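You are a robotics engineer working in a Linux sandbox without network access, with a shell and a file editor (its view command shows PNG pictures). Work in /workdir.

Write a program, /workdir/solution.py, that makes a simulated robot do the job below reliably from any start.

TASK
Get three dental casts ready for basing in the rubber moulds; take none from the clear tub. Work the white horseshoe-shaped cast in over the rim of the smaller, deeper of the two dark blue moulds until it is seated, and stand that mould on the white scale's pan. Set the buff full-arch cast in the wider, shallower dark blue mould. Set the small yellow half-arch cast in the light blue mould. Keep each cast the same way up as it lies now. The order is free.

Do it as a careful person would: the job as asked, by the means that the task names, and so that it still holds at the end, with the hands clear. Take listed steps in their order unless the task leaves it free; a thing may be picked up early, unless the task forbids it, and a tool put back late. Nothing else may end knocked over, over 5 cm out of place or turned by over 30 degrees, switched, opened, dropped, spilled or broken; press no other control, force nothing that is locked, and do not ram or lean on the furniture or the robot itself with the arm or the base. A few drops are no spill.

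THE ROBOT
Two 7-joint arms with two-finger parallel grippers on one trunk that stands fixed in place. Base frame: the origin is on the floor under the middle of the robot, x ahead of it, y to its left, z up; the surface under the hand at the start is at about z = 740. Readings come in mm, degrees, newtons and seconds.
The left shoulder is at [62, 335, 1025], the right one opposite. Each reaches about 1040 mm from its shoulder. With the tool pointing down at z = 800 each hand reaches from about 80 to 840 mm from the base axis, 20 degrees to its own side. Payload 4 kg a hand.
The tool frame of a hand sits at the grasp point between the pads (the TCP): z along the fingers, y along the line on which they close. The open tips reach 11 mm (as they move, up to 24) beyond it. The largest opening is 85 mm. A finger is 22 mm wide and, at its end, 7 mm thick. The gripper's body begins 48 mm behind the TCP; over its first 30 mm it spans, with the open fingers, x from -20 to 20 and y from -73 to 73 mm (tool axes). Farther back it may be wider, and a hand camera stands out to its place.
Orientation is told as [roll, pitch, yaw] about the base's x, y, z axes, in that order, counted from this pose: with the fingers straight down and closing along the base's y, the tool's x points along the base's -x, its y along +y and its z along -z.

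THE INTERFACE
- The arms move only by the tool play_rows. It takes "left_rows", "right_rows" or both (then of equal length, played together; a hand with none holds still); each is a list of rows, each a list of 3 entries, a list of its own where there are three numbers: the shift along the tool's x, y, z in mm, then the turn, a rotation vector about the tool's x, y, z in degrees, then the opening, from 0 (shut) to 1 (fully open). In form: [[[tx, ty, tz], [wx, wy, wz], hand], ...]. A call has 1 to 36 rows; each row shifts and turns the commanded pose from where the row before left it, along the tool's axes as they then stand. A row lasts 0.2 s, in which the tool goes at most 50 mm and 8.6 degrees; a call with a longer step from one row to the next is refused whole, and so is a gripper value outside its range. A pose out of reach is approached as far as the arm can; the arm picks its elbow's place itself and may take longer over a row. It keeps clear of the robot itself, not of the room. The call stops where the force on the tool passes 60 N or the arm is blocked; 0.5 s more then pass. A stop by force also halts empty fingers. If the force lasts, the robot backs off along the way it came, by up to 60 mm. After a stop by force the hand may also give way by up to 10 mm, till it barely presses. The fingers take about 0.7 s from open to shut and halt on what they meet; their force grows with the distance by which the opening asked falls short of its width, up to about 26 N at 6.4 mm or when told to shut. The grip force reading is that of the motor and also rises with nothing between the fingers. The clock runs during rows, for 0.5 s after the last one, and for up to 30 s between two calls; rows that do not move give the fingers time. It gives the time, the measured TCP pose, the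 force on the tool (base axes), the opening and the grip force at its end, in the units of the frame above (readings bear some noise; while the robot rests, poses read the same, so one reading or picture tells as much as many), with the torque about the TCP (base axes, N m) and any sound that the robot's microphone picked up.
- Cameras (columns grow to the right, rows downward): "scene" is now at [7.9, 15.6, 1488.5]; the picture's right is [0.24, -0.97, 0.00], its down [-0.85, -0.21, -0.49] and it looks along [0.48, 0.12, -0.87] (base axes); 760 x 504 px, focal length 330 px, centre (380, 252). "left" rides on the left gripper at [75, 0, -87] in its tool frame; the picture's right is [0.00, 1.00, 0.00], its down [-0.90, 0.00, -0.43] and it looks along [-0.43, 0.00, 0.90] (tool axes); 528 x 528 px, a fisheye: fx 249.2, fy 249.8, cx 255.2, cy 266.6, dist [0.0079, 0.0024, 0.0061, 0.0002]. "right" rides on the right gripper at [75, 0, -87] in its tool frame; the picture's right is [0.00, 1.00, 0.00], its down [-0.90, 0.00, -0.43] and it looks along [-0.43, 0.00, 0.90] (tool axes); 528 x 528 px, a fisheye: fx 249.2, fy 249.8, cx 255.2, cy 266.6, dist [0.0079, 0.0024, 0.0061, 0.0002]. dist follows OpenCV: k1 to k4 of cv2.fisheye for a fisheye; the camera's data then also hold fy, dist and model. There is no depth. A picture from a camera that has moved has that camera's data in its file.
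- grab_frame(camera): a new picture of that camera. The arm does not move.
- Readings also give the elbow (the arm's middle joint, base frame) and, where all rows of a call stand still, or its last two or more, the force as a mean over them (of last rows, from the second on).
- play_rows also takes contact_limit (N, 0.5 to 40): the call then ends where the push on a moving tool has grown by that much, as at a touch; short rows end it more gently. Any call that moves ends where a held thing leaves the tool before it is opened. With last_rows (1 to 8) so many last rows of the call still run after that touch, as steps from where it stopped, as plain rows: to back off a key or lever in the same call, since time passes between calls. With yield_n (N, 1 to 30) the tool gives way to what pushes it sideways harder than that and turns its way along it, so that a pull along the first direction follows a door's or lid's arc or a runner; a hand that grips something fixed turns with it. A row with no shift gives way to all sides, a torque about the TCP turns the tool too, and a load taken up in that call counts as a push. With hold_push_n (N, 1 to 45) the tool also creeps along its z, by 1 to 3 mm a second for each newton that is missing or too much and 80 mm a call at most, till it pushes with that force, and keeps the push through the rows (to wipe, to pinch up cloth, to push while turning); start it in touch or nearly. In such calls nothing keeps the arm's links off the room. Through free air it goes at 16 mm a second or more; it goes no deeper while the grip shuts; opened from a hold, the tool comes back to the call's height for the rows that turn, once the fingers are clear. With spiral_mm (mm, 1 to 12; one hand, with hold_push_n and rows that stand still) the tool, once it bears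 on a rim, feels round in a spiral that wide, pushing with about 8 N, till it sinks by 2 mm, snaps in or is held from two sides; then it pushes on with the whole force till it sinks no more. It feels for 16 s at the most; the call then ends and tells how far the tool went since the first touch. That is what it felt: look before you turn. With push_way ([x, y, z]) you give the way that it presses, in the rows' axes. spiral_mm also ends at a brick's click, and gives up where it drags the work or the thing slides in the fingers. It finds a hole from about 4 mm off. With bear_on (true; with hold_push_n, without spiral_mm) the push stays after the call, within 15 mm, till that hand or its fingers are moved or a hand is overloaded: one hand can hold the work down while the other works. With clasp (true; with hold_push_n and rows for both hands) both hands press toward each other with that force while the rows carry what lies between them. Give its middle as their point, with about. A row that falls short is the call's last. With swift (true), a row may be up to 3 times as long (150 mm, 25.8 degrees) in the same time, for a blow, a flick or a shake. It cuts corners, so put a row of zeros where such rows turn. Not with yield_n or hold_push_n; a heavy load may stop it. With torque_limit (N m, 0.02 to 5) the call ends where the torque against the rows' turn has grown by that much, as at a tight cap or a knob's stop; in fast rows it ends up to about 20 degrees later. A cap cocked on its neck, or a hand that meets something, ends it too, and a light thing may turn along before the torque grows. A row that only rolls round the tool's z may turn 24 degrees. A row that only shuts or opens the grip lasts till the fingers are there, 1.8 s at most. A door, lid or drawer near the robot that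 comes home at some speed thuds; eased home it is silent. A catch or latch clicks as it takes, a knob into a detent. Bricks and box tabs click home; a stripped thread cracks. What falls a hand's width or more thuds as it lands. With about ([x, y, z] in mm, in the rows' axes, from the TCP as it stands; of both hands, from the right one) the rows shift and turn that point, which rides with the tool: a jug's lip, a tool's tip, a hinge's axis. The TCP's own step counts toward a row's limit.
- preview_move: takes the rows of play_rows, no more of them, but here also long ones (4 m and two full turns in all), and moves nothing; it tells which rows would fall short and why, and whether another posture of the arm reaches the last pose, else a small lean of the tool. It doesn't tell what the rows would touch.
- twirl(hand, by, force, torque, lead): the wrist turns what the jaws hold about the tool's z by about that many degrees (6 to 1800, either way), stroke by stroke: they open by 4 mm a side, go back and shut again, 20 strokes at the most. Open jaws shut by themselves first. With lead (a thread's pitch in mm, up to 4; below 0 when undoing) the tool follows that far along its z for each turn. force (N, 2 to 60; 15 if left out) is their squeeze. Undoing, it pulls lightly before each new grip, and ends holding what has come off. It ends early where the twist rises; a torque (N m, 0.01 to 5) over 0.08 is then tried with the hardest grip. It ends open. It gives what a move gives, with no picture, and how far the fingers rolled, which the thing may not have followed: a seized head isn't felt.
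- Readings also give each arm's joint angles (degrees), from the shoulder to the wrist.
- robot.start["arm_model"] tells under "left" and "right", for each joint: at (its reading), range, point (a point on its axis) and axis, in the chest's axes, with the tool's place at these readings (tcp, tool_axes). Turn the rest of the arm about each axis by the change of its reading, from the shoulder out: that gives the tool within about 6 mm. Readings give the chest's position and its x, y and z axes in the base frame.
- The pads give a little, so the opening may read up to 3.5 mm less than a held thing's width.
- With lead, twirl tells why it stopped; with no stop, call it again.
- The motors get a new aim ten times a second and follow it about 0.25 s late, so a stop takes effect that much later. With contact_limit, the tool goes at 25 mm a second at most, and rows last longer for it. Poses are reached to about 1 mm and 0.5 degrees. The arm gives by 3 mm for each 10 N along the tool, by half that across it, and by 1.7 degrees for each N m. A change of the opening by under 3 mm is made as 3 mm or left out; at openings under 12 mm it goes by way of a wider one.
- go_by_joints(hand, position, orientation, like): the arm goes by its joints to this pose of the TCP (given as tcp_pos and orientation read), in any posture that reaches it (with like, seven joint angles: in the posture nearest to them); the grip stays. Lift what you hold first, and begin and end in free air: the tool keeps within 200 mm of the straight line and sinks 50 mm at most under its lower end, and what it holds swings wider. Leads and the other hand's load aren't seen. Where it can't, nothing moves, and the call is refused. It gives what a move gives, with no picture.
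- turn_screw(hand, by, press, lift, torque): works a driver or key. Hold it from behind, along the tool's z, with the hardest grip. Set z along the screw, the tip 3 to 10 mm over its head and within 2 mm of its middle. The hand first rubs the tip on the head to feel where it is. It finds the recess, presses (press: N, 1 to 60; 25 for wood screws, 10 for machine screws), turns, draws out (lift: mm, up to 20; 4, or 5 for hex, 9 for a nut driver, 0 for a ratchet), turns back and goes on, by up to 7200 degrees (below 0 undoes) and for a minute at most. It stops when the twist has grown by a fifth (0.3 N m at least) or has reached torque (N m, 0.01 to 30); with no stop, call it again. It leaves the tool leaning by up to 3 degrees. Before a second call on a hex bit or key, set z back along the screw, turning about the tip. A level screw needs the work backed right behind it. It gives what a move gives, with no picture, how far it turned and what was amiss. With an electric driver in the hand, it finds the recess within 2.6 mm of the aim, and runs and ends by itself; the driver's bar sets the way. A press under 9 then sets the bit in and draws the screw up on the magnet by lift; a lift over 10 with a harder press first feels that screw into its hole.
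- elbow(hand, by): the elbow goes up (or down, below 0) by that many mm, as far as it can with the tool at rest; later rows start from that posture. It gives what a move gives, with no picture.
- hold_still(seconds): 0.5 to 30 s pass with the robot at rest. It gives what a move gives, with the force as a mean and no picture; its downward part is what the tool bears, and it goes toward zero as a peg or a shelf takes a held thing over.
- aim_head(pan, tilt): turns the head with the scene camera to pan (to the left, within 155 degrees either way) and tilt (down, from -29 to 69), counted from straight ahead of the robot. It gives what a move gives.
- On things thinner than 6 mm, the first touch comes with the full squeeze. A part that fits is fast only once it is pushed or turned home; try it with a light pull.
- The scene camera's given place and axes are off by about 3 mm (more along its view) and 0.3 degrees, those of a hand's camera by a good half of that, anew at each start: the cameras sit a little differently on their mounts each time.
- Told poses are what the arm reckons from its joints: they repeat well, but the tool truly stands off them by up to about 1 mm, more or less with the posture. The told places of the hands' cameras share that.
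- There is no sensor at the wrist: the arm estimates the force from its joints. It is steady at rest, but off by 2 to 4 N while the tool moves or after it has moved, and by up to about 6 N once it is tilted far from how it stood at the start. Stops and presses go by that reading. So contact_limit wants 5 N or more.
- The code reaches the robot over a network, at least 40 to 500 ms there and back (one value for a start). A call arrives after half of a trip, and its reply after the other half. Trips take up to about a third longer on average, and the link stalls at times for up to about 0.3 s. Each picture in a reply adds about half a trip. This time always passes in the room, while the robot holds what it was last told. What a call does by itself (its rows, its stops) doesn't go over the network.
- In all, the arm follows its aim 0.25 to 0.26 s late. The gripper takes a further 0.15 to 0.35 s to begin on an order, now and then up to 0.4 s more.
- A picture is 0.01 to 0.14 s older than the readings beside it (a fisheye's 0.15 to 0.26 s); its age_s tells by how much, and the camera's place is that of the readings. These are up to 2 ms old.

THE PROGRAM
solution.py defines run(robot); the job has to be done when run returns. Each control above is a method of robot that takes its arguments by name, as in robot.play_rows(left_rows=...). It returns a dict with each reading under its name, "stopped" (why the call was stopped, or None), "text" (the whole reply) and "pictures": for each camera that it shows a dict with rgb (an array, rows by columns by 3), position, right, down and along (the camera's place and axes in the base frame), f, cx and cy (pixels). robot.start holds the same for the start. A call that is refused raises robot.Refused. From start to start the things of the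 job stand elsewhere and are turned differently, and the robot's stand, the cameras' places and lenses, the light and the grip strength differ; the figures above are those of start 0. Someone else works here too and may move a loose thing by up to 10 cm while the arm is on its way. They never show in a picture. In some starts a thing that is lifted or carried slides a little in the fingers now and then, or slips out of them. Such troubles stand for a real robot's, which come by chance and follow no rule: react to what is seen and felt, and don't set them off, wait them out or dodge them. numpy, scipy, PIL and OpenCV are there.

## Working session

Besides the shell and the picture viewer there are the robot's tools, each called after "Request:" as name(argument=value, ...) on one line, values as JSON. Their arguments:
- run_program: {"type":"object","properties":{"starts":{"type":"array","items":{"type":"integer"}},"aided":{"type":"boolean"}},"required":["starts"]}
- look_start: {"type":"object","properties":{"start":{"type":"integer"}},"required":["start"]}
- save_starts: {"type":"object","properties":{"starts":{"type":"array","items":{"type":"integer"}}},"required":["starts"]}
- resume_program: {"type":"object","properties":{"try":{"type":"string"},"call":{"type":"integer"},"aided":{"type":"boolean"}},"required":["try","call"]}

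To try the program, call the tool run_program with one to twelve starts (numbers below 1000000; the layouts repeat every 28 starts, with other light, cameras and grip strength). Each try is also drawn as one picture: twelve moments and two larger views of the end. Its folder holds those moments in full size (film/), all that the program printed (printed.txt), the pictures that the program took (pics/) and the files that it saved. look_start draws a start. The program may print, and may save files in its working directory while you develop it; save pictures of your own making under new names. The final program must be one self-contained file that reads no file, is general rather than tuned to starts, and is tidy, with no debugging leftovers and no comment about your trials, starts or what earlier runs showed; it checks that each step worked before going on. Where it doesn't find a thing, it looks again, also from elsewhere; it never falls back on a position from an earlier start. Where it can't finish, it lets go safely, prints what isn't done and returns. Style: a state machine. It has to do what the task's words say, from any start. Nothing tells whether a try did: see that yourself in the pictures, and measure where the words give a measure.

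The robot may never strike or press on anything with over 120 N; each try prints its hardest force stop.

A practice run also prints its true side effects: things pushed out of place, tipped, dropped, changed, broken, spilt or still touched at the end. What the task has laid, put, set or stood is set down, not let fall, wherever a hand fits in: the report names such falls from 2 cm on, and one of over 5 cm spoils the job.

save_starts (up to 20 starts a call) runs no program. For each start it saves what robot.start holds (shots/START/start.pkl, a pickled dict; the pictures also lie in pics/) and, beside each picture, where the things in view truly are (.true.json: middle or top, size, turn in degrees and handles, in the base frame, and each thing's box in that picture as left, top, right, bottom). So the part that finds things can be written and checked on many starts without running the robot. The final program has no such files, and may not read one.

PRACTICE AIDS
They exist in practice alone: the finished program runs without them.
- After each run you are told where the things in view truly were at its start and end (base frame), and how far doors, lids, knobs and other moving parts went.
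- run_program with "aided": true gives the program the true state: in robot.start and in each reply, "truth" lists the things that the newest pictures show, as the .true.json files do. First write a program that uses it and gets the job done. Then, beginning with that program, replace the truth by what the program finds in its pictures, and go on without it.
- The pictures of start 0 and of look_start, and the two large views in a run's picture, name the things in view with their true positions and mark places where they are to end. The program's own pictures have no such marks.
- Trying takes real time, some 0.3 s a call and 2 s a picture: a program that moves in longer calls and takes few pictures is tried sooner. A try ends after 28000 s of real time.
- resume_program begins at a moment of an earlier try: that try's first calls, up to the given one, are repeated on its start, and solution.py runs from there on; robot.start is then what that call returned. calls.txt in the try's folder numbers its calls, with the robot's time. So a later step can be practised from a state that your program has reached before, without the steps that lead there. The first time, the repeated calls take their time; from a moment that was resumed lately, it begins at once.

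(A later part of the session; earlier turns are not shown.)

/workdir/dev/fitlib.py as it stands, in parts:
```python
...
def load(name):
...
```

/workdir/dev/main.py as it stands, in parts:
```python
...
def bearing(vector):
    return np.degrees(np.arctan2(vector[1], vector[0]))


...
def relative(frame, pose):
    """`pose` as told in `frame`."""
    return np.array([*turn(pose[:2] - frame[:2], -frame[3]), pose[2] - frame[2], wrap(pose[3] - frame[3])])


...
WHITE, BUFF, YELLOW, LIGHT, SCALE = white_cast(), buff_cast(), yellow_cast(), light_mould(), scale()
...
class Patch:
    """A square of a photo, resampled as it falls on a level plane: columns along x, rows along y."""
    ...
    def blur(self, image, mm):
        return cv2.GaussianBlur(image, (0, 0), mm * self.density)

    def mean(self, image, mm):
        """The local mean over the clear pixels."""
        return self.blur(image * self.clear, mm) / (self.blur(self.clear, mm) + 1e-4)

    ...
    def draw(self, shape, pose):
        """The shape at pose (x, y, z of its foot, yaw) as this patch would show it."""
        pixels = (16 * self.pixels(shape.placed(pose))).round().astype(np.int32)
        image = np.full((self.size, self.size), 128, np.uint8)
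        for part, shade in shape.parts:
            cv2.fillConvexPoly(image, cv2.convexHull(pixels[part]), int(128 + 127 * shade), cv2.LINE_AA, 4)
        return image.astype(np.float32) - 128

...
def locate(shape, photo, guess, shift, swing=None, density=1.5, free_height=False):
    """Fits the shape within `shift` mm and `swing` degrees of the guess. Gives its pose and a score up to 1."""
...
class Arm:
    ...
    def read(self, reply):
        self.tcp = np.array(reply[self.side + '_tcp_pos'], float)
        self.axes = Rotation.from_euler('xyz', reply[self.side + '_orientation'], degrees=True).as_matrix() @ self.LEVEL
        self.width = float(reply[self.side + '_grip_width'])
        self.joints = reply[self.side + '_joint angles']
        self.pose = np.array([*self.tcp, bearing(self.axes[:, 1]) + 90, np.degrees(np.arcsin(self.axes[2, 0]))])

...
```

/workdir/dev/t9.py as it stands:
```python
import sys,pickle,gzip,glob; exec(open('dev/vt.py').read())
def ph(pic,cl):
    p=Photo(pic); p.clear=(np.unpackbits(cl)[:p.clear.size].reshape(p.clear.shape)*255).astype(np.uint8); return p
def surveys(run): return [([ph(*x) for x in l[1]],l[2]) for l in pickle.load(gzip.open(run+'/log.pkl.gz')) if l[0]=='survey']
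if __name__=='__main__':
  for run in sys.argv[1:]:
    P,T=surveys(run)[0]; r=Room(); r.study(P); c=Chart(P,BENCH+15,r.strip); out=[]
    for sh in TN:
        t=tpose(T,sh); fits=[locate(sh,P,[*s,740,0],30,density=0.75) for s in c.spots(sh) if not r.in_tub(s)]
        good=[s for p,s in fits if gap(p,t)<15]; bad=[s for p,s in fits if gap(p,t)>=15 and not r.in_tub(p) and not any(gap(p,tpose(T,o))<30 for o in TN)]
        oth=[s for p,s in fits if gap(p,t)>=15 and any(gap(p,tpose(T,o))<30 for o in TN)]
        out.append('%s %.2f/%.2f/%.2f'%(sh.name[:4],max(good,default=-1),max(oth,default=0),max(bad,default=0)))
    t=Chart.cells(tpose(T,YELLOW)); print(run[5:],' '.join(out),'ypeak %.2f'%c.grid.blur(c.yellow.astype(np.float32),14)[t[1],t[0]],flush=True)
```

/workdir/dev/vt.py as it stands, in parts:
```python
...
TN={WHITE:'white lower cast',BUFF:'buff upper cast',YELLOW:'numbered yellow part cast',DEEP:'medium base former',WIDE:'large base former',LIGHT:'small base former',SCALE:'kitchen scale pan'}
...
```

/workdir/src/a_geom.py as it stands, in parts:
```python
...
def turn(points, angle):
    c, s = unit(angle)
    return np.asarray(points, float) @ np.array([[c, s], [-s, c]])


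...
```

```bash
cd /workdir && cat > dev/dig.py <<'E'
import sys,re,glob
for d in sorted(sum((glob.glob('runs/'+a) for a in sys.argv[1:]),[])):
    out=[]
    for l in open(d+'/log.txt'):
        l=l.rstrip()
        if 'feel' in l:
            f,left=int(l.split()[1]),float(l.split()[3])
            if (f==9 and left>1.5) or (f==7 and left>9 and ' w 7' not in l) or (f>=10 and not 6<left<10.5): out.append(l)
        elif 'plan' in l: out.append('   '+re.sub(r'plan \w+ \w+ | cpu.*| cast| mould|\[.*\]','',l).strip())
        elif 'route' in l:
            if float(l.split()[2])>10: out.append(l)
        elif '!!' in l: out.append(l[:90])
    if len(out)>4: print('==',d); print('\n'.join(out))
E
python3 dev/dig.py '034*'; grep -n -B8 -A3 'no hold' runs/034_start217/log.txt runs/034_start219/log.txt | cut -d/ -f3- | cut -c1-220
```

```text
== runs/034_start212
   yellow: left tilt 0 dir 0/2 cost 1.3 -> light blue
   buff: left tilt 0 dir 130/12 cost 1.0 -> wide
   white: left tilt 0 dir 0/14 cost 3.1 -> deep
    route clash 100.0 via [488.5, 277.6, 818.0, 16.4, -0.1] goal [284.0, 277.0, 818.2, 3.0, 0.0]
   deep: right tilt 0 dir 90/10 cost 2.4 -> scale
== runs/034_start215
   yellow: left tilt 0 dir 0/2 cost 1.3 -> light blue
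   buff: left tilt 18 dir 42/2 cost 9.4 -> None
    feel 7 left 9.82 F [-2.3, -0.9, 1.3] w 55.9 touch
   buff: right tilt 18 dir 22/13 cost 2.1 -> wide
   white: left tilt 0 dir 0/14 cost 4.8 -> deep
   deep: left tilt 0 dir 90/10 cost 6.5 -> None
   deep: right tilt 0 dir 90/10 cost 0.5 -> scale
== runs/034_start216
   yellow: left tilt 0 dir 0/2 cost 1.3 -> light blue
   buff: right tilt 10 dir 22/13 cost 3.4 -> wide
   white: left tilt 10 dir 0/14 cost 4.4 -> deep
  !! Setback('the left arm was stopped: stopped in row 21 (left hand): the held thing left
   white: left tilt 10 dir 0/14 cost 6.4 -> deep
   deep: left tilt 18 dir 90/10 cost 1.3 -> scale
== runs/034_start217
   yellow: left tilt 0 dir 0/2 cost 1.3 -> light blue
  !! Setback('the left arm was stopped: stopped in row 5 (left hand): the held thing left 
   yellow: left tilt 10 dir 82/14 cost 9.1 -> None
  !! lying 156 [678.3, 113.8, 740.0, -11.6] 0.6
  !! Setback('the fingers find no hold on the yellow cast')
   yellow: left tilt 18 dir 0/2 cost 10.9 -> None
  !! lying 156 [689.6, 85.8, 740.0, 17.6] 0.6
    feel 7 left 10.12 F [1.6, 0.8, -1.3] w 32.5 touch
  !! lying 156 [539.9, 121.0, 740.0, 149.6] 0.63
   yellow: right tilt -35 dir 82/2 cost 2.5 -> None
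  !! lying 156 [537.0, 120.9, 740.0, 150.0] 0.5
    feel 7 left 9.5 F [-2.0, 0.3, -1.9] w 64.8 touch
   yellow: right tilt 10 dir 0/2 cost 4.7 -> light blue
   buff: left tilt 18 dir 22/13 cost 1.9 -> wide
   white: left tilt 0 dir 0/14 cost 2.7 -> deep
   deep: right tilt 0 dir 90/10 cost 0.5 -> scale
== runs/034_start218
   yellow: left tilt 0 dir 0/2 cost 1.4 -> light blue
   buff: left tilt 25 dir -14/14 cost 3.8 -> wide
   white: left tilt 0 dir 0/14 cost 3.2 -> deep
  !! Setback('the left arm was stopped: stopped in row 22 (left hand): the held thing left
   white: left tilt 10 dir 0/14 cost 4.9 -> deep
   deep: left tilt 18 dir 90/10 cost 1.3 -> scale
== runs/034_start219
   yellow: left tilt 0 dir 0/2 cost 3.0 -> light blue
   buff: right tilt 35 dir -14/14 cost 8.4 -> wide
   white: left tilt 0 dir 0/14 cost 1.4 -> deep
  !! leaning white cast [546.8, 126.8, 740.0, 119.5]
   white: left tilt 0 dir 90/31 cost 6.0 -> None
  !! Setback('the fingers find no hold on the white cast')
   deep: right tilt 0 dir 90/10 cost 0.5 -> scale
== runs/034_start220
   yellow: left tilt 0 dir 0/2 cost 1.3 -> light blue
   buff: left tilt 18 dir 150/11 cost 2.2 -> wide
   deep: left tilt 10 dir 90/10 cost 8.7 -> None
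    feel 7 left 16.29 F [-0.9, -0.2, 0.3] w 64.8 touch
   white: right tilt 0 dir 0/14 cost 1.9 -> deep
   deep: right tilt 0 dir 90/10 cost 0.5 -> scale
== runs/034_start222
   yellow: left tilt 0 dir 0/2 cost 1.3 -> light blue
   buff: left tilt 25 dir 150/11 cost 11.9 -> None
    feel 7 left 19.08 F [-2.9, 0.8, 0.3] w 64.8 touch
   buff: right tilt 30 dir 22/13 cost 3.7 -> wide
   white: left tilt 0 dir 0/14 cost 1.4 -> deep
   deep: right tilt 0 dir 90/10 cost 0.5 -> scale
log.txt-15-    study whit:[461, 320, 740, 168] buff:[791, 224, 740, -118] yell@156:[677, 115, 740, -11] deep:[390, 225, 740, -87] wide:[678, -16, 740, -172] ligh:[510, -27, 740, -45] scal:[501, -199, 740, -90] tub [664.0
log.txt-16-    plan yellow cast yellow cast: left tilt 10 dir 82/14 cost 9.1 -> None [540.0, 120.0, 740.0, -60.0] cpu 1.0
log.txt-17-approach 44 t 107
log.txt-18-    see 47 yellow cast  [677.2, 114.7, 740.0, 162.0] 0.45 
log.txt-19-  !! lying 156 [678.3, 113.8, 740.0, -11.6] 0.6 
log.txt-20-grasp 47 t 134 w 81.5 j [12, 52, -15, 71, 16, 49, -12]
log.txt-21-    feel 9 left 0.11 F [2.0, 0.4, -1.7] w 81.5 
log.txt-22-    shut 0.0 18.9
log.txt:23:  !! Setback('the fingers find no hold on the yellow cast')
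log.txt-24-recover 52 t 145 w 81.2 j [12, 52, -15, 71, 16, 49, -10]
log.txt-25-survey 53 t 146
log.txt-26-    study whit:[461, 320, 740, 169] buff:[791, 223, 740, -118] yell@156:[689, 86, 740, 17] deep:[390, 225, 740, -86] wide:[677, -15, 740, -172] ligh:[507, -24, 740, -45] scal:[503, -200, 740, -90] tub [668.0, 
--
log.txt-56-    see 70 deep mould  [547.4, 121.8, 740.0, 37.7] 0.42 
log.txt-57-  !! leaning white cast [546.8, 126.8, 740.0, 119.5] 
log.txt-58-    plan white cast white cast: left tilt 0 dir 90/31 cost 6.0 -> None [620.0, -20.0, 740.0, -180.0] cpu 1.3
log.txt-59-approach 70 t 145
log.txt-60-    see 73 deep mould  [547.1, 121.7, 740.0, 37.0] 0.41 
log.txt-61-grasp 73 t 150 w 85.2 j [10, 44, -20, 86, 17, 53, 24]
log.txt-62-    feel 9 left -0.14 F [1.3, 0.0, -0.1] w 85.2 
log.txt-63-    shut 0.0 24.3
log.txt:64:  !! Setback('the fingers find no hold on the white cast')
log.txt-65-recover 78 t 160 w 84.8 j [10, 44, -20, 86, 17, 53, 25]
log.txt-66-survey 79 t 160
log.txt-67-    study whit:[548, 122, 743, 39] buff:[822, -171, 744, -33] yell:[461, -84, 744, 156] deep:[548, 123, 740, 37] wide:[821, -168, 740, -123] ligh:[460, -73, 740, 85] scal:[508, -251, 740, -90] tub [662.0, 414.
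```

```bash
cd /workdir && sed -n 38,75p runs/034_start219/log.txt | cut -c1-150; ls runs/034_start219/pics | grep png | tr '\n' ' '; cat dev/crop.py; sed -n 62,80p runs/034_start219/calls.txt | cut -c1-150
```

```text
    plan white cast white cast: left tilt 0 dir 0/14 cost 1.4 -> deep mould [548.0, 121.0, 743.0, 40.0] cpu 0.0
approach 52 t 113
    see 56 white cast  [658.6, 106.3, 740.0, 6.0] 0.44 
grasp 56 t 125 w 80.0 j [9, 59, -25, 58, 23, 68, 52]
    feel 9 left 0.6 F [1.2, 1.2, -0.2] w 80.0 
    shut 60.8 41.1
    see 60 white cast  [658.8, 104.8, 740.0, 6.2] 0.34 
carry 61 t 132 w 60.8 j [9, 58, -24, 58, 22, 67, 52]
    see 63 white cast HAND [498.6, 184.7, 784.1, 31.3] 0.27 
    see 63 deep mould  [551.5, 119.8, 740.0, 39.7] 0.36 
lower 63 t 136
    see 65 white cast HAND [550.8, 119.1, 780.3, 48.5] 0.44 
    see 65 deep mould  [550.0, 119.1, 740.0, 42.0] 0.54 
    feel 7 left 7.2 F [2.4, -0.8, 1.4] w 61.2 touch
verify 69 t 145 w 69.5 j [12, 42, -18, 87, 15, 53, 16]
    see 70 deep mould  [547.4, 121.8, 740.0, 37.7] 0.42 
    see 70 deep mould  [547.4, 121.8, 740.0, 37.7] 0.42 
    see 70 white cast  [542.0, 127.5, 743.0, 34.5] 0.37 
    see 70 deep mould  [547.4, 121.8, 740.0, 37.7] 0.42 
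  !! leaning white cast [546.8, 126.8, 740.0, 119.5] 
    plan white cast white cast: left tilt 0 dir 90/31 cost 6.0 -> None [620.0, -20.0, 740.0, -180.0] cpu 1.3
approach 70 t 145
    see 73 deep mould  [547.1, 121.7, 740.0, 37.0] 0.41 
grasp 73 t 150 w 85.2 j [10, 44, -20, 86, 17, 53, 24]
    feel 9 left -0.14 F [1.3, 0.0, -0.1] w 85.2 
    shut 0.0 24.3
  !! Setback('the fingers find no hold on the white cast')
recover 78 t 160 w 84.8 j [10, 44, -20, 86, 17, 53, 25]
survey 79 t 160
    study whit:[548, 122, 743, 39] buff:[822, -171, 744, -33] yell:[461, -84, 744, 156] deep:[548, 123, 740, 37] wide:[821, -168, 740, -123] ligh:[460
verify 95 t 184
    see 97 deep mould  [546.9, 122.2, 740.0, 50.2] 0.38 
    see 97 deep mould  [547.1, 121.2, 740.0, 36.2] 0.36 
    see 97 white cast  [546.5, 119.5, 743.0, 39.4] 0.5 
press 97 t 196
    feel 10 left 9.49 F [-0.1, -0.1, 1.7] w 42.0 touch
    feel 10 left 8.31 F [0.8, 0.0, -0.2] w 12.0 touch
    plan deep mould deep mould: right tilt 0 dir 90/10 cost 0.5 -> scale [612.0, -252.0, 758.0, 90.0] cpu 0.0
000_left.png 000_right.png 000_scene.png 006_scene.png 007_left.png 009_left.png 011_left.png 014_left.png 018_right.png 020_right.png 026_left.png 032_left.png 035_left.png 038_left.png 044_left.png 050_right.png 055_right.png 059_right.png 061_right.png 067_right.png 072_left.png 077_left.png 081_left.png 083_left.png 089_left.png 093_left.png 104_scene.png 105_left.png 107_left.png 109_left.png 111_left.png 115_right.png 117_right.png 121_left.png 136_right.png 140_right.png 143_right.png 149_right.png 152_scene.png 153_left.png 155_left.png 157_left.png 159_left.png 163_right.png 165_right.png # crop.py run pic:x:y[:z[:half]] ... -> crops of saved pictures around a base-frame point
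import sys,json,numpy as np,cv2
exec(open('src/a_geom.py').read())
run=sys.argv[1]; ims=[]
for a in sys.argv[2:]:
    n,*v=a.split(':'); v=[float(x) for x in v]+[755,90][len(v)-2:]
    pic=json.load(open(f'runs/{run}/pics/{n}.json')); im=cv2.imread(f'runs/{run}/pics/{n}.png')
    if 'position' not in pic: pic=[x for x in pic.values() if isinstance(x,dict)][0]
    c=project(pic,np.array([v[:3]]))[0].round().astype(int); h=int(v[3])
    im=cv2.copyMakeBorder(im,400,400,400,400,0)[c[1]+400-h:c[1]+400+h,c[0]+400-h:c[0]+400+h]
    im=cv2.resize((255*(im/255.)**0.7).astype(np.uint8),(420,420),interpolation=cv2.INTER_CUBIC); cv2.putText(im,n,(3,18),0,0.6,(0,255,255),1); ims.append(im)
while len(ims)%3 and len(ims)>3: ims.append(np.zeros_like(ims[0]))
cv2.imwrite('view/a.png',np.vstack([np.hstack(ims[i:i+3]) for i in range(0,len(ims),3)]))
62 135.7 s play_rows
63 135.8 s grab_frame
64 138.5 s play_rows
65 138.6 s grab_frame
66 140.1 s play_rows
67 142.2 s play_rows
68 143.6 s play_rows
69 145.3 s play_rows
70 145.4 s grab_frame
71 148.4 s play_rows
72 150.0 s play_rows
73 150.1 s grab_frame
74 151.4 s play_rows
75 154.2 s play_rows
76 156.4 s play_rows
77 158.2 s play_rows
78 159.5 s play_rows
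79 160.3 s play_rows
80 164.1 s play_rows
```

```bash
cd /workdir && grep -v 'see' runs/034_start221/log.txt | cut -c1-250 | grep -E 'survey|study|plan'
```

```text
survey 2 t 15
    study whit:[528, 298, 740, 24] buff:none yell:[331, 296, 740, -25] deep:[642, 193, 740, 151] wide:[765, -76, 740, 73] ligh:[445, 68, 740, -168] scal:[454, -152, 740, -90] tub [616.0, 530.0]
    plan yellow cast yellow cast: right tilt 0 dir 0/2 cost 5.6 -> light blue mould [449.0, 71.0, 744.0, -99.0] cpu 0.0
    plan white cast white cast: left tilt 0 dir 0/14 cost 1.4 -> deep mould [641.0, 192.0, 743.0, 151.0] cpu 0.0
    plan deep mould deep mould: left tilt 0 dir 90/10 cost 0.2 -> scale [558.0, -151.0, 758.0, 90.0] cpu 0.0
survey 76 t 146
    study whit:[555, -152, 761, 88] buff:none yell:[453, 74, 744, -95] deep:[559, -153, 758, 88] wide:[764, -77, 740, 73] ligh:[447, 68, 740, -168] scal:[457, -151, 740, -90] tub [602.0, 534.0]
survey 92 t 171
    study whit:[555, -149, 761, 89] buff:[808, 420, 740, -36] yell:[454, 75, 744, -96] deep:[559, -149, 758, 88] wide:[764, -75, 740, 73] ligh:[447, 70, 740, -169] scal:[454, -151, 740, -90] tub [618.0, 520.0]
    plan buff cast buff cast: left tilt 25 dir 130/12 cost 2.9 -> wide mould [761.0, -74.0, 744.0, -97.0] cpu 0.0
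survey 124 t 242
    study whit:[556, -149, 761, 89] buff:[760, -75, 744, -100] yell:[454, 75, 744, -95] deep:[560, -150, 758, 89] wide:[765, -76, 740, 73] ligh:[447, 69, 740, -168] scal:[454, -152, 740, -90] tub [616.0, 528.0]
```

```bash
cd /workdir && python3 dev/crop.py 034_start219 077_left:658:106:755:110 081_left:515:160:780:130 083_left:550:120:780:110 089_left:548:122:765:80 093_left:548:122:765:80 121_left:548:122:765:80
```

```text
(no output)
```

View /workdir/view/a.png

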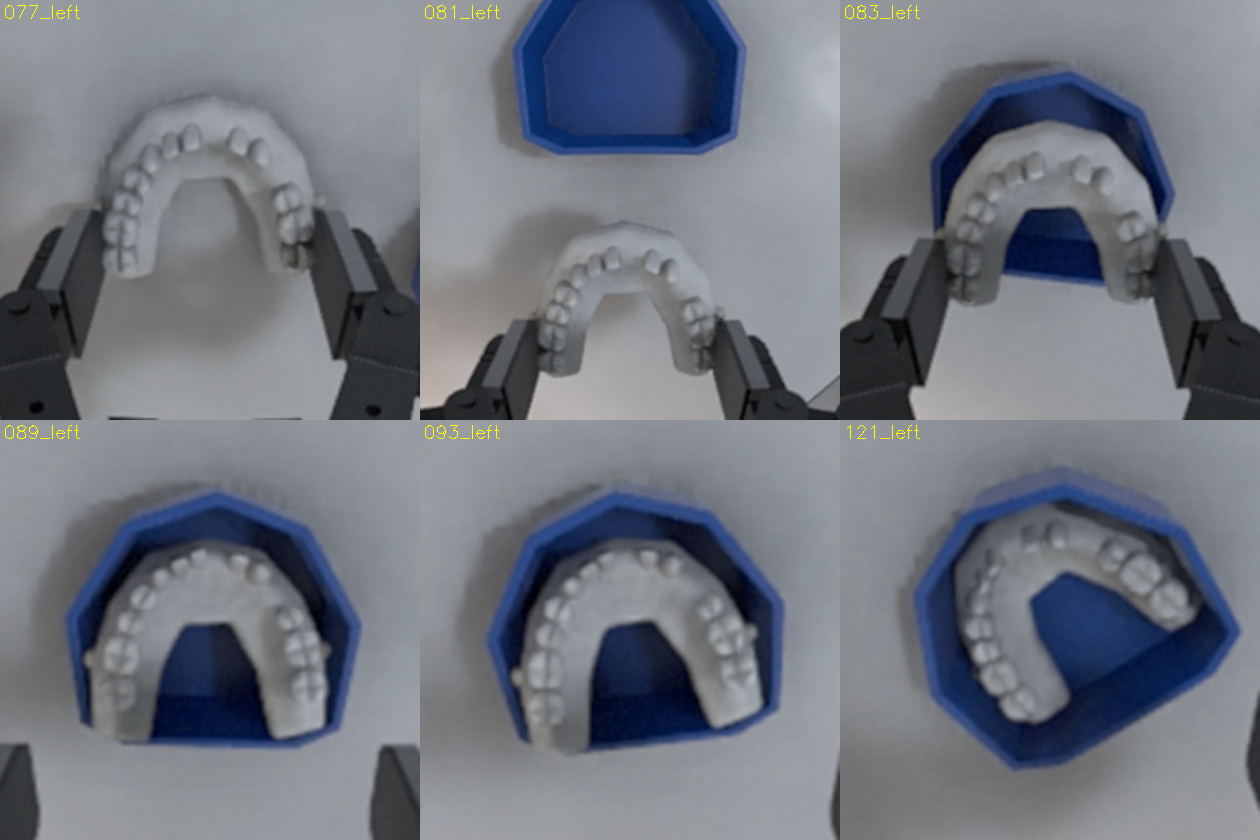

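```bash
cd /workdir && cat > dev/t33.py <<'E'
exec(open('dev/t9.py').read().split("if __name__")[0])
N={s.name:s for s in TN}
for run in [r for a in sys.argv[1:] for r in sorted(glob.glob('runs/'+a))]:
    L=[l for l in pickle.load(gzip.open(run+'/log.pkl.gz')) if l[0]=='fit' and l[8]]
    for l in L:
        sh=N[l[1]]; P=ph(l[2],l[3]); g=l[4]; sl=relative(g,l[5])
        if np.linalg.norm(sl[:3])>2.5 or abs(sl[3])>4:
            p,s=locate(sh,P,g,1,0)
            print(run[14:],sh.name[:4],'slide',sl.round(1),'%.2f'%l[6],'| stay',relative(g,p).round(1),'%.2f'%s)
E
python3 dev/t33.py '033*' '034*'
```

```text
200 yell slide [-0.2  3.7 -4.  -2.8] 0.58 | stay [ 0.3  1.9  0.  -4.9] 0.51
200 buff slide [-0.5 -1.5 -4.   0.8] 0.56 | stay [-0.1 -0.9  0.   0.8] 0.49
200 whit slide [ 2.4  0.4  0.  -7.1] 0.20 | stay [ 2.5  0.4  0.  -6.8] 0.20
201 yell slide [ 0.3 -3.9  6.   0.6] 0.55 | stay [ 0.1 -1.5  0.   3.8] 0.43
201 yell slide [ 0.1  2.9 -2.   0.1] 0.58 | stay [0.2 1.9 0.  0. ] 0.51
201 buff slide [-0.6 -0.5 -4.   0. ] 0.60 | stay [-0.3 -0.2  0.   0. ] 0.53
201 whit slide [ 0.2 -2.2  2.   0. ] 0.51 | stay [ 0.2 -1.4  0.   0. ] 0.48
201 deep slide [-0.2 -1.4 -2.   6.4] 0.69 | stay [ 0.2 -0.4  0.   0. ] 0.49
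202 yell slide [ 0.8 -2.9  6.  -1.4] 0.58 | stay [ 0.3 -1.1  0.   3. ] 0.47
202 yell slide [-0.2  1.9 -2.  -0.2] 0.61 | stay [ 0.2  1.3  0.  -2.2] 0.56
202 whit slide [ 1.1  3.6 -2.   1. ] 0.35 | stay [-0.5  2.7  0.  -2.6] 0.32
203 buff slide [-0.5  1.8 -2.   0.5] 0.53 | stay [-0.1  0.7  0.   0. ] 0.47
203 whit slide [ 0.3 -4.5 -6.  -0.8] 0.23 | stay [ 0.2  0.5  0.  -0.8] 0.18
204 yell slide [ 0.3 -1.5 -2.  -1. ] 0.50 | stay [ 0.3 -0.5  0.   0.4] 0.47
204 yell slide [-0.2 -1.8 -2.  -0.1] 0.53 | stay [ 0.  -0.8  0.   1.1] 0.50
204 buff slide [-0.2  0.3 -4.   0.2] 0.68 | stay [-0.1  0.2  0.   0. ] 0.58
205 buff slide [-1.5  0.  -2.   1. ] 0.57 | stay [-1.5  0.2  0.   0.8] 0.55
205 whit slide [-3.2 -0.3  0.   6.8] 0.14 | stay [ 2.9  0.   0.  -6. ] 0.12
205 deep slide [ 0.5 -0.3  4.  -1.3] 0.58 | stay [ 1.7  0.3  0.  -1.5] 0.48
207 yell slide [ 0.7  1.5 -2.   0.8] 0.59 | stay [0.7 0.4 0.  0.8] 0.56
207 buff slide [ 0.5  1.9 -4.  -1.4] 0.50 | stay [ 0.9  0.4  0.  -2.2] 0.41
207 deep slide [ 2.   0.2  6.  -0.3] 0.58 | stay [3.  1.7 0.  0.4] 0.51
208 whit slide [-0.4 -1.7  2.  -0.1] 0.43 | stay [-0.5 -0.9  0.   0.8] 0.40
208 deep slide [-2.1 -0.3 -4.   1. ] 0.73 | stay [ 0.  -0.2  0.   1.5] 0.49
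209 yell slide [-0.1 -1.6 -2.   0.8] 0.55 | stay [ 0.4 -1.1  0.   2.2] 0.53
209 whit slide [0.2 2.8 0.  1.5] 0.30 | stay [0.1 2.6 0.  1.1] 0.30
210 whit slide [ 1.1 -1.3  2.  -1.9] 0.16 | stay [ 1.1 -0.2  0.  -1.9] 0.16
210 whit slide [ 0.1 -2.9  4.   0.1] 0.51 | stay [ 0.1 -1.   0.  -0.4] 0.44
211 yell slide [-0.7  3.5 -6.   1.5] 0.57 | stay [ 0.2  1.5  0.  -2.6] 0.46
211 whit slide [ 6.1  0.4  0.  -0.8] 0.16 | stay [-3.3 -1.2  0.   8.2] 0.16
211 buff slide [-0.1  0.1 -4.   1. ] 0.61 | stay [-0.3 -1.   0.   1.5] 0.50
212 deep slide [ 1.5  0.6 -2.  -0.3] 0.65 | stay [0.  0.4 0.  0. ] 0.63
213 whit slide [0.9 3.6 0.  5.2] 0.33 | stay [-0.6  4.4  0.   0. ] 0.30
213 deep slide [ 1.2 -0.2  6.  -1.8] 0.75 | stay [ 1.2  0.8  0.  -2.6] 0.58
214 whit slide [-4.  -2.9  0.  -2.6] 0.19 | stay [-2.4 -2.   0.   8.2] 0.13
214 whit slide [ 0.4 -2.2  4.  -0.2] 0.42 | stay [ 0.4 -0.7  0.   0.8] 0.37
215 yell slide [-0.   3.3 -4.   1. ] 0.57 | stay [ 0.6  2.2  0.  -2.2] 0.47
215 yell slide [-0.1  2.5 -2.  -1. ] 0.60 | stay [ 0.1  1.3  0.  -1.5] 0.57
215 buff slide [ 1.  -1.1 -4.   0.5] 0.59 | stay [-0.  -1.2  0.   1.9] 0.51
215 buff slide [ 1.  -1.6 -6.   0.5] 0.61 | stay [ 1.2 -0.3  0.  -1.5] 0.50
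215 whit slide [ 3.   1.   0.  -8.2] 0.12 | stay [-0.2  0.4  0.   0. ] 0.11
215 deep slide [ 1.4 -0.8 -4.  -5.5] 0.67 | stay [0.  0.5 0.  3. ] 0.45
216 yell slide [ 0.1 -2.4 -2.   0.8] 0.53 | stay [ 0.2 -1.3  0.   1.5] 0.49
216 buff slide [-0.1  1.7 -2.  -0.4] 0.59 | stay [0.  1.3 0.  0. ] 0.56
216 whit slide [ 0.4 -2.8 -4.   1. ] 0.17 | stay [ 0.6 -0.7  0.   0.4] 0.13
217 yell slide [ 0.4  1.5 -4.   0.5] 0.58 | stay [ 0.8 -0.4  0.   0. ] 0.50
217 yell slide [-0.3  1.8 -2.  -0.8] 0.59 | stay [-0.3  1.   0.  -0.8] 0.56
217 whit slide [-0.3  2.9  0.   1.9] 0.28 | stay [-0.   1.7  0.   3. ] 0.28
217 deep slide [ 1.3  1.9  2.  -0.1] 0.59 | stay [2.1 1.8 0.  0. ] 0.58
218 yell slide [ 0.5  2.2 -6.   1.2] 0.58 | stay [-0.   0.2  0.   0.8] 0.42
218 buff slide [-0.5  0.7 -4.  -0.5] 0.58 | stay [-0.9  1.   0.   0. ] 0.49
218 whit slide [  3.3   0.5   0.  -25.1] 0.17 | stay [-3.2 -1.4  0.   6.8] 0.14
218 deep slide [ -4.1   4.7   4.  -36.1] 0.50 | stay [ 0.2  0.   0.  -0.8] 0.49
219 yell slide [-1.  -3.  -6.  -3.9] 0.53 | stay [ 0.2 -0.5  0.   0.4] 0.43
219 whit slide [ 1.6  1.3  0.  -8.6] 0.27 | stay [-2.  -0.7  0.   4.9] 0.17
219 whit slide [-1.3 -2.4  0.   8.6] 0.44 | stay [-1.3 -2.2  0.   9. ] 0.44
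220 yell slide [ 0.3  3.7 -2.  -1.9] 0.61 | stay [ 0.3  2.6  0.  -1.9] 0.59
220 buff slide [-0.1 -1.2 -4.  -1. ] 0.62 | stay [-0.2 -0.6  0.   0. ] 0.52
220 deep slide [ -3.4   4.9  -2.  -35.8] 0.38 | stay [-0.9  4.1  0.  -3.8] 0.37
220 whit slide [0.4 1.9 4.  0.6] 0.13 | stay [ 0.1 -0.6  0.  -0.4] 0.13
220 whit slide [ 0.9  1.9 -4.   2.8] 0.36 | stay [-0.3  4.3  0.  -0.8] 0.31
221 yell slide [ 0.1 -2.6 -2.   1.8] 0.56 | stay [ 0.3 -1.6  0.   3. ] 0.54
221 whit slide [-2.9 -3.   4.   7.2] 0.12 | stay [ 0.6  0.2  0.  -0.8] 0.07
221 whit slide [-0.2 -1.6  2.   0.8] 0.41 | stay [-0.  -0.8  0.   0.4] 0.39
222 yell slide [ 0.2 -0.8  4.  -3. ] 0.55 | stay [-0.1  0.9  0.  -0.8] 0.46
222 buff slide [-1.3 -0.4  6.   0. ] 0.50 | stay [ 0.5  1.3  0.  -1.9] 0.39
222 whit slide [1.3 8.8 4.  6.5] 0.30 | stay [-0.8  1.3  0.   1.1] 0.27
222 whit slide [-2.3 -4.6  0.  -6.4] 0.34 | stay [-0.2 -0.6  0.  -1.5] 0.28
223 whit slide [  0.6   0.5   0.  -16.1] 0.23 | stay [ 2.2  0.7  0.  -3.8] 0.21
223 whit slide [ 0.7 -2.8  4.   0.8] 0.47 | stay [ 1.  -1.2  0.  -0.8] 0.38
```

```bash
cd /workdir && cat > dev/t34.py <<'E'
import re,glob,numpy as np
exec(open('src/a_geom.py').read())
R={}
for f in sorted(glob.glob('runs/0*/log.txt')):
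    L=[]
    for l in open(f):
        m=re.match(r'\s+see (\d+) ([a-z ]+?) (HAND)? ?\[(.*?)\] (-?[\d.]+) err \[(.*?)\] tilt (\S+)',l)
        if m: L.append((int(m[1]),m[2].strip(),bool(m[3]),np.array(eval(m[4])),float(m[5]),np.array(eval(m[6]))))
        elif l.startswith(('grasp','lower')): L.append(l.split()[0])
    for i,x in enumerate(L):
        if x=='lower' if isinstance(x,str) else False:
            try:
                hov,g,cl,h1,m1=L[i-5:i]; h2,m2=L[i+1:i+3]
                if g!='grasp' or 'mould' not in m2[1] or not h2[2]: continue
                yaw=h2[3][3]
                R.setdefault(h2[1],[]).append([[*turn(e[5][:2],-yaw),e[5][3],e[4]] for e in (hov,cl,h1,h2,m1,m2)])
            except Exception as e: pass
np.set_printoptions(precision=2,suppress=True)
for n,a in R.items():
    a=np.array(a); a=a[(np.abs(a[:,[0,1,3,4,5],:2]).max((1,2))<9)]; print(n,len(a))
    E=dict(zip('hov cl h1 h2 m1 m2'.split(),a[:,:,:3].transpose(1,0,2)))
    E['m12']=(E['m1']+E['m2'])/2; E['hc']=(E['hov']+E['cl'])/2; E['ch2']=(E['cl']+E['h2'])/2
    for m in ('m1','m2','m12'):
        for c in ('hov','cl','h2','hc','ch2'):
            d=E[m]-E[c]; print('  ',m,c,'mean',d.mean(0),'sd',d.std(0),'max',np.abs(d).max(0))
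E
python3 dev/t34.py
```

```text
yellow cast 29
   m1 hov mean [-0.48 -0.85  0.28] sd [2.44 1.51 1.93] max [6.18 4.   4.3 ]
   m1 cl mean [-0.48 -0.96  0.66] sd [2.45 1.34 2.78] max [5.58 4.09 5.6 ]
   m1 h2 mean [ 0.13 -0.37  1.22] sd [1.5  1.79 1.79] max [3.96 3.69 4.1 ]
   m1 hc mean [-0.48 -0.9   0.47] sd [2.43 1.39 2.28] max [5.88 4.01 4.95]
   m1 ch2 mean [-0.18 -0.66  0.94] sd [1.49 1.16 2.2 ] max [3.15 3.15 4.75]
   m2 hov mean [-0.65 -0.77  0.08] sd [2.22 1.54 1.34] max [5.93 4.18 3.  ]
   m2 cl mean [-0.66 -0.88  0.46] sd [2.19 1.34 2.26] max [5.33 4.21 4.8 ]
   m2 h2 mean [-0.05 -0.3   1.02] sd [1.4  2.16 1.21] max [4.25 4.53 2.8 ]
   m2 hc mean [-0.66 -0.83  0.27] sd [2.18 1.4  1.72] max [5.63 4.19 3.65]
   m2 ch2 mean [-0.35 -0.59  0.74] sd [1.21 1.44 1.63] max [3.44 3.99 3.45]
   m12 hov mean [-0.57 -0.81  0.18] sd [2.31 1.49 1.59] max [6.06 4.09 3.65]
   m12 cl mean [-0.57 -0.92  0.56] sd [2.3  1.3  2.49] max [5.45 4.11 4.95]
   m12 h2 mean [ 0.04 -0.33  1.12] sd [1.42 1.96 1.45] max [4.1  4.11 3.45]
   m12 hc mean [-0.57 -0.87  0.37] sd [2.29 1.36 1.96] max [5.75 4.1  4.3 ]
   m12 ch2 mean [-0.27 -0.63  0.84] sd [1.32 1.27 1.87] max [3.29 3.57 4.1 ]
buff cast 28
   m1 hov mean [-0.29  0.83 -0.44] sd [1.58 1.3  0.69] max [3.41 4.82 1.8 ]
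   m1 cl mean [-0.23  0.74 -0.28] sd [1.49 1.39 0.85] max [2.89 4.8  1.8 ]
   m1 h2 mean [ 0.25 -0.07 -0.68] sd [0.74 0.85 1.14] max [1.54 1.54 2.8 ]
   m1 hc mean [-0.26  0.78 -0.36] sd [1.52 1.33 0.68] max [3.12 4.81 1.65]
   m1 ch2 mean [ 0.01  0.33 -0.48] sd [0.86 0.69 0.87] max [1.42 2.21 2.15]
   m2 hov mean [-0.35  0.66 -0.51] sd [1.58 1.29 0.85] max [3.35 4.94 2.8 ]
   m2 cl mean [-0.29  0.57 -0.35] sd [1.46 1.41 0.92] max [3.53 4.92 1.9 ]
   m2 h2 mean [ 0.19 -0.24 -0.75] sd [0.75 0.81 1.09] max [1.58 2.49 2.7 ]
   m2 hc mean [-0.32  0.61 -0.43] sd [1.5  1.34 0.8 ] max [3.44 4.93 2.35]
   m2 ch2 mean [-0.05  0.16 -0.55] sd [0.84 0.7  0.87] max [1.83 2.33 2.3 ]
   m12 hov mean [-0.32  0.74 -0.47] sd [1.56 1.27 0.73] max [3.1  4.88 2.3 ]
   m12 cl mean [-0.26  0.65 -0.32] sd [1.45 1.38 0.85] max [3.21 4.86 1.7 ]
   m12 h2 mean [ 0.22 -0.16 -0.71] sd [0.7  0.79 1.09] max [1.56 2.02 2.75]
   m12 hc mean [-0.29  0.7  -0.39] sd [1.48 1.31 0.7 ] max [3.12 4.87 1.85]
   m12 ch2 mean [-0.02  0.25 -0.51] sd [0.81 0.65 0.83] max [1.51 2.27 2.1 ]
white cast 23
   m1 hov mean [-0.65  0.22 -7.33] sd [ 2.29  2.05 36.28] max [  5.37   8.38 177.5 ]
   m1 cl mean [-0.85 -0.01 -7.15] sd [ 2.34  2.22 35.86] max [  5.66   8.38 175.3 ]
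   m1 h2 mean [ 0.24 -0.31 -7.75] sd [ 1.11  2.81 36.28] max [  2.82   6.65 177.6 ]
   m1 hc mean [-0.75  0.1  -7.24] sd [ 2.3   2.11 36.07] max [  5.47   8.38 176.4 ]
   m1 ch2 mean [-0.3  -0.16 -7.45] sd [ 1.35  1.81 36.05] max [  2.96   4.48 176.45]
   m2 hov mean [-0.54  0.34 -7.35] sd [ 2.47  2.03 36.35] max [  6.07   7.97 177.8 ]
   m2 cl mean [-0.74  0.11 -7.17] sd [ 2.5   2.23 35.92] max [  6.46   7.98 175.6 ]
   m2 h2 mean [ 0.34 -0.19 -7.77] sd [ 0.89  2.76 36.35] max [  2.16   5.97 177.9 ]
   m2 hc mean [-0.64  0.23 -7.26] sd [ 2.48  2.11 36.13] max [  6.26   7.98 176.7 ]
   m2 ch2 mean [-0.2  -0.04 -7.47] sd [ 1.42  1.77 36.11] max [  3.4    3.81 176.75]
   m12 hov mean [-0.59  0.28 -7.34] sd [ 2.37  2.02 36.31] max [  5.67   8.18 177.65]
   m12 cl mean [-0.79  0.05 -7.16] sd [ 2.4   2.21 35.89] max [  6.06   8.18 175.45]
   m12 h2 mean [ 0.29 -0.25 -7.76] sd [ 0.96  2.77 36.31] max [  2.01   6.31 177.75]
   m12 hc mean [-0.69  0.17 -7.25] sd [ 2.37  2.1  36.1 ] max [  5.87   8.18 176.55]
   m12 ch2 mean [-0.25 -0.1  -7.46] sd [ 1.35  1.77 36.08] max [  3.18   4.15 176.6 ]
```

```bash
cd /workdir && cat > dev/t35.py <<'E'
import re,glob,numpy as np
exec(open('src/a_geom.py').read())
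for f in sorted(glob.glob('runs/0*/log.txt')):
    L=[]
    for l in open(f):
        m=re.match(r'\s+see (\d+) ([a-z ]+?) (HAND)? ?\[(.*?)\] (-?[\d.]+) err \[(.*?)\] tilt (\S+)',l)
        if m: L.append((int(m[1]),m[2].strip(),bool(m[3]),np.array(eval(m[4])),float(m[5]),np.array(eval(m[6])),m[7]))
        elif l.startswith(('lower')): L.append(l.split()[0])
    for i,x in enumerate(L):
        if isinstance(x,str) and i+2<len(L):
            h2,m2=L[i+1:i+3]
            if isinstance(h2,str) or isinstance(m2,str) or h2[1]!='white cast' or not h2[2] or 'deep' not in m2[1]: continue
            print(f[5:-8].replace('_start','/'),turn(h2[5][:2]-m2[5][:2],-h2[3][3]).round(1),'dz',h2[5][2],'z',h2[3][2],'s',h2[4],'tilt',h2[6],end=' || ')
E
python3 dev/t35.py
```

```text
010/0 [0.1 2.8] dz 4.6 z 777.6 s 0.35 tilt 0 || 010/2 [-0.1  1.7] dz 4.7 z 777.7 s 0.33 tilt 0 || 011/1 [-0.4 -0.9] dz -0.7 z 776.3 s 0.32 tilt 0 || 011/13 [0.9 2.8] dz -4.6 z 772.4 s 0.37 tilt 0 || 011/17 [0.6 0.9] dz -4.3 z 773.7 s 0.33 tilt 0 || 011/26 [-0.5  2.4] dz -0.7 z 778.3 s 0.31 tilt 0 || 019/0 [0.9 2.1] dz -1.4 z 777.6 s 0.34 tilt 0 || 019/13 [0.9 6. ] dz 0.1 z 780.1 s 0.32 tilt 0 || 019/15 [-1.4  2.5] dz -0.2 z 779.8 s 0.28 tilt 0 || 019/3 [ 0.2 -2.3] dz 2.9 z 781.9 s 0.5 tilt 1 || 020/10 [-0.7 -0.6] dz 0.6 z 779.6 s 0.28 tilt 0 || 020/17 [1.3 2.1] dz -4.2 z 775.8 s 0.32 tilt 0 || 020/19 [-0.4 -3.8] dz 3.8 z 783.8 s 0.45 tilt 0 || 020/23 [-0.3 -2.8] dz 2.7 z 781.7 s 0.47 tilt 0 || 020/24 [-0.   2.9] dz 0.1 z 776.1 s 0.31 tilt 3 || 020/26 [-1.2  0.3] dz -2.0 z 778.0 s 0.33 tilt 0 || 020/4 [ 0.2 -3.9] dz 6.8 z 785.8 s 0.51 tilt 0 || 020/5 [ 0.4 -3.5] dz 2.3 z 782.3 s 0.49 tilt 0 || 020/6 [-1.8  2.2] dz 1.8 z 777.8 s 0.33 tilt 2 || 022/0 [-0.7  3.1] dz 1.9 z 779.9 s 0.34 tilt 0 || 022/12 [-0.4 -0.8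] dz 12.3 z 789.3 s 0.32 tilt 177 || 024/12 [-0.8 -1.1] dz 2.4 z 781.4 s 0.54 tilt 1 || 024/16 [-0.5 -2. ] dz 1.7 z 781.7 s 0.52 tilt 0 || 024/7 [-0.3 -0.4] dz -0.3 z 779.7 s 0.32 tilt 0 || 025/0 [0.3 1.4] dz -1.4 z 778.6 s 0.34 tilt 0 || 025/2 [-0.4 -0.5] dz 0.2 z 780.2 s 0.29 tilt 0 || 025/21 [-0.2 -2.3] dz -3.7 z 780.3 s 0.45 tilt 1 || 025/9 [-2.2  5.2] dz 0.1 z 780.1 s 0.31 tilt 0 || 029/130 [ 0.5 -3.2] dz 3.6 z 780.6 s 0.4 tilt 3 || 032/9 [-1.7  1.4] dz -0.1 z 779.9 s 0.35 tilt 0 || 
```

```bash
cd /workdir && cat > dev/t36.py <<'E'
exec(open('dev/t9.py').read().split("if __name__")[0])
N={s.name:s for s in TN}
import os
if not os.path.exists('dev/pairs.pkl'):
    pairs=[]
    for run in sorted(glob.glob('runs/0[123]*')):
        if not os.path.exists(run+'/log.pkl.gz'): continue
        L=[l for l in pickle.load(gzip.open(run+'/log.pkl.gz')) if l[0]=='fit']; ref={}
        for l in L:
            if len(l)<9: continue
            if not l[8]: ref[l[1]]=l
            elif l[1]=='white cast' and l[1] in ref: pairs.append((run[5:],ref[l[1]],l))
    pickle.dump(pairs,open('dev/pairs.pkl','wb'))
pairs=pickle.load(open('dev/pairs.pkl','rb'))
def cam(pic): return np.array([*pic['position'],bearing(pic['right'])])
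def slide(shape,before,after,pose):
    a=Patch(before,pose,pose[2]+0.8*shape.height,shape.radius+22,2.0)
    aft=copy.copy(before); aft.rgb=after.rgb
    b=Patch(aft,pose,pose[2]+0.8*shape.height,shape.radius+22,2.0)
    m=cv2.erode((a.draw(shape.silhouette,pose)>0).astype(np.float32)*a.clear,np.ones((7,7)))
    def f(p):
        l=np.log(p.rgb.mean(2)); return np.tanh((p.blur(l,0.4)-p.blur(l,1.2))/0.03)
    A=f(a)*m; B=f(b)
    r=cv2.matchTemplate(B,A[20:-20,20:-20],cv2.TM_CCORR); _,v,_,w=cv2.minMaxLoc(r)
    return (np.array(w)-20)/2, np.vdot(A,B)/np.sqrt(np.vdot(A,A)*np.vdot(B*m,B*m))
for run,a,b in pairs:
    t='' if a[7] is None or b[7] is None else relative(relative(cam(a[2]),a[7]),relative(cam(b[2]),b[7])).round(0).astype(int)
    s,c=slide(WHITE,ph(a[2],a[3]),ph(b[2],b[3]),a[5])
    print(run.replace('_start','/'),t,s,'%.2f'%c,end=' | ')
E
python3 dev/t36.py | sed 's/  */ /g; s/\. / /g'
```

```text
019/0 [-1 0 0 0] [0 0.] 0.57 | 019/0 [-1 0 -1 0] [0 0.] 0.52 | 019/13 [ 0 -1 0 -1] [0 0.] 0.83 | 019/13 [-1 0 0 -1] [0 0.] 0.77 | 019/15 [0 1 0 0] [ 0 -0.5] 0.47 | 019/15 [-1 -1 0 0] [0 0.] 0.50 | 019/15 [-1 -1 0 0] [0 0.] 0.54 | 019/3 [1 0 0 0] [0 0.] 0.75 | 019/3 [2 1 0 0] [0 0.] 0.75 | 020/10 [-1 1 0 -1] [0 0.] 0.73 | 020/10 [ 0 1 -1 -1] [0 0.] 0.72 | 020/17 [-2 0 -1 -1] [0 0.] 0.64 | 020/17 [-1 0 0 0] [0 0.] 0.50 | 020/19 [ 2 -1 -1 1] [ 0 -0.5] 0.52 | 020/19 [ 2 -1 0 1] [ 0 -0.5] 0.46 | 020/23 [-1 0 0 -1] [0 0.] 0.76 | 020/23 [ 0 -1 -1 -1] [0 0.] 0.77 | 020/24 [ 0 -1 -4 0] [1.5 0 ] 0.05 | 020/24 [ 1 0 -4 -1] [1.5 0 ] 0.13 | 020/26 [-1 0 -1 0] [0 0.] 0.53 | 020/26 [1 0 0 0] [0 0.] 0.54 | 020/4 [ 2 -1 -1 0] [0 0.] 0.62 | 020/4 [ 1 -1 -1 0] [0 0.] 0.70 | 020/5 [ 1 0 -1 0] [0 0.] 0.78 | 020/5 [1 0 0 0] [0 0.] 0.87 | 020/6 [-1 0 -4 0] [0.5 1.5] 0.20 | 020/6 [ 0 0 -4 0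] [0.5 1.5] 0.22 | 022/7 [0 0 0 1] [0 0.] 0.59 | 023/7 [ 0 0 -2 0] [0 0.] 0.56 | 024/0 [-1 1 0 -1] [0.5 0 ] 0.54 | 024/12 [-1 0 0 0] [0 0.] 0.73 | 024/12 [0 0 0 1] [0 0.] 0.63 | 024/12 [0 0 0 0] [0 0.] 0.68 | 024/16 [ 1 -1 0 0] [0 0.] 0.52 | 024/16 [1 1 0 0] [0 0.] 0.64 | 024/16 [1 2 0 0] [0 0.] 0.67 | 024/7 [ 0 0 0 -1] [0 0.] 0.59 | 024/7 [0 1 0 0] [0 0.] 0.55 | 024/7 [-1 1 -1 0] [0 0.] 0.62 | 025/0 [0 0 0 0] [0.5 0 ] 0.53 | 025/0 [ 0 1 -1 0] [0 0.] 0.51 | 025/2 [ 0 -1 0 -1] [0 0.] 0.41 | 025/2 [-1 0 0 0] [0.5 0.5] 0.37 | 025/2 [-2 0 0 0] [0.5 0.5] 0.33 | 026/128 [0 0.] 0.46 | 026/128 [0.5 0 ] 0.50 | 026/129 [0 0.] 0.67 | 026/129 [0 0.] 0.56 | 026/130 [0.5 1 ] 0.32 | 026/130 [0.5 1 ] 0.42 | 026/131 [0 0.] 0.42 | 026/131 [ 0 -0.5] 0.39 | 026/133 [-0.5 0 ] 0.38 | 026/133 [-0.5 0 ] 0.41 | 026/134 [0 0.] 0.44 | 026/134 [0 0.] 0.49 | 026/135 [0 0.] 0.77 | 026/135 [0 0.] 0.77 | 029/130 [-1 -1 -4 -1] [0.5 1 ] 0.33 | 029/130 [-1 0 -3 0] [0.5 1 ] 0.46 | 031/9 [0 0 1 1] [-1.5 6 ] -0.07 | 032/9 [0 1 0 0] [0 0.] 0.81 | 032/9 [ 1 1 0 -1] [0 0.] 0.72 | 033/200 [0 0.] 0.61 | 033/200 [0 0.] 0.68 | 033/201 [ 0 -0.5] 0.62 | 033/201 [ 0 -0.5] 0.69 | 033/202 [0 0.5] 0.51 | 033/202 [0 0.] 0.57 | 033/203 [0 0.] 0.53 | 033/203 [0 0.] 0.53 | 033/204 [-0.5 0 ] 0.59 | 033/204 [0 0.] 0.51 | 033/205 [0 0.] 0.56 | 033/205 [0.5 0 ] 0.62 | 033/206 [0 0.] 0.78 | 033/206 [0 0.] 0.76 | 033/207 [0 0.] 0.71 | 033/207 [0 0.] 0.69 | 033/208 [0 0.] 0.74 | 033/208 [0 0.] 0.70 | 033/209 [0 0.] 0.75 | 033/209 [0 0.] 0.71 | 033/210 [0.5 0 ] 0.61 | 033/210 [0 0.] 0.65 | 033/210 [0.5 0 ] 0.62 | 033/211 [0 0.] 0.49 | 033/211 [0 0.] 0.49 | 033/211 [0 0.] 0.59 | 034/212 [0.5 0 ] 0.45 | 034/212 [0 0.] 0.53 | 034/213 [0 0.] 0.76 | 034/213 [0 0.] 0.64 | 034/214 [-0.5 0 ] 0.51 | 034/214 [0 0.5] 0.62 | 034/215 [0 0.] 0.47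 | 034/215 [ 0 -0.5] 0.43 | 034/216 [0 0.] 0.73 | 034/216 [0 0.] 0.73 | 034/217 [0 0.] 0.43 | 034/217 [0 0.] 0.47 | 034/218 [0 0.] 0.64 | 034/218 [0 0.] 0.75 | 034/219 [0 0.] 0.78 | 034/219 [0 0.] 0.68 | 034/220 [0 0.] 0.59 | 034/220 [0 0.] 0.51 | 034/221 [0.5 0 ] 0.46 | 034/221 [0.5 0 ] 0.55 | 034/222 [0 0.] 0.51 | 034/222 [0 0.] 0.53 | 034/223 [0 0.] 0.56 | 034/223 [0 0.] 0.66 | 
```

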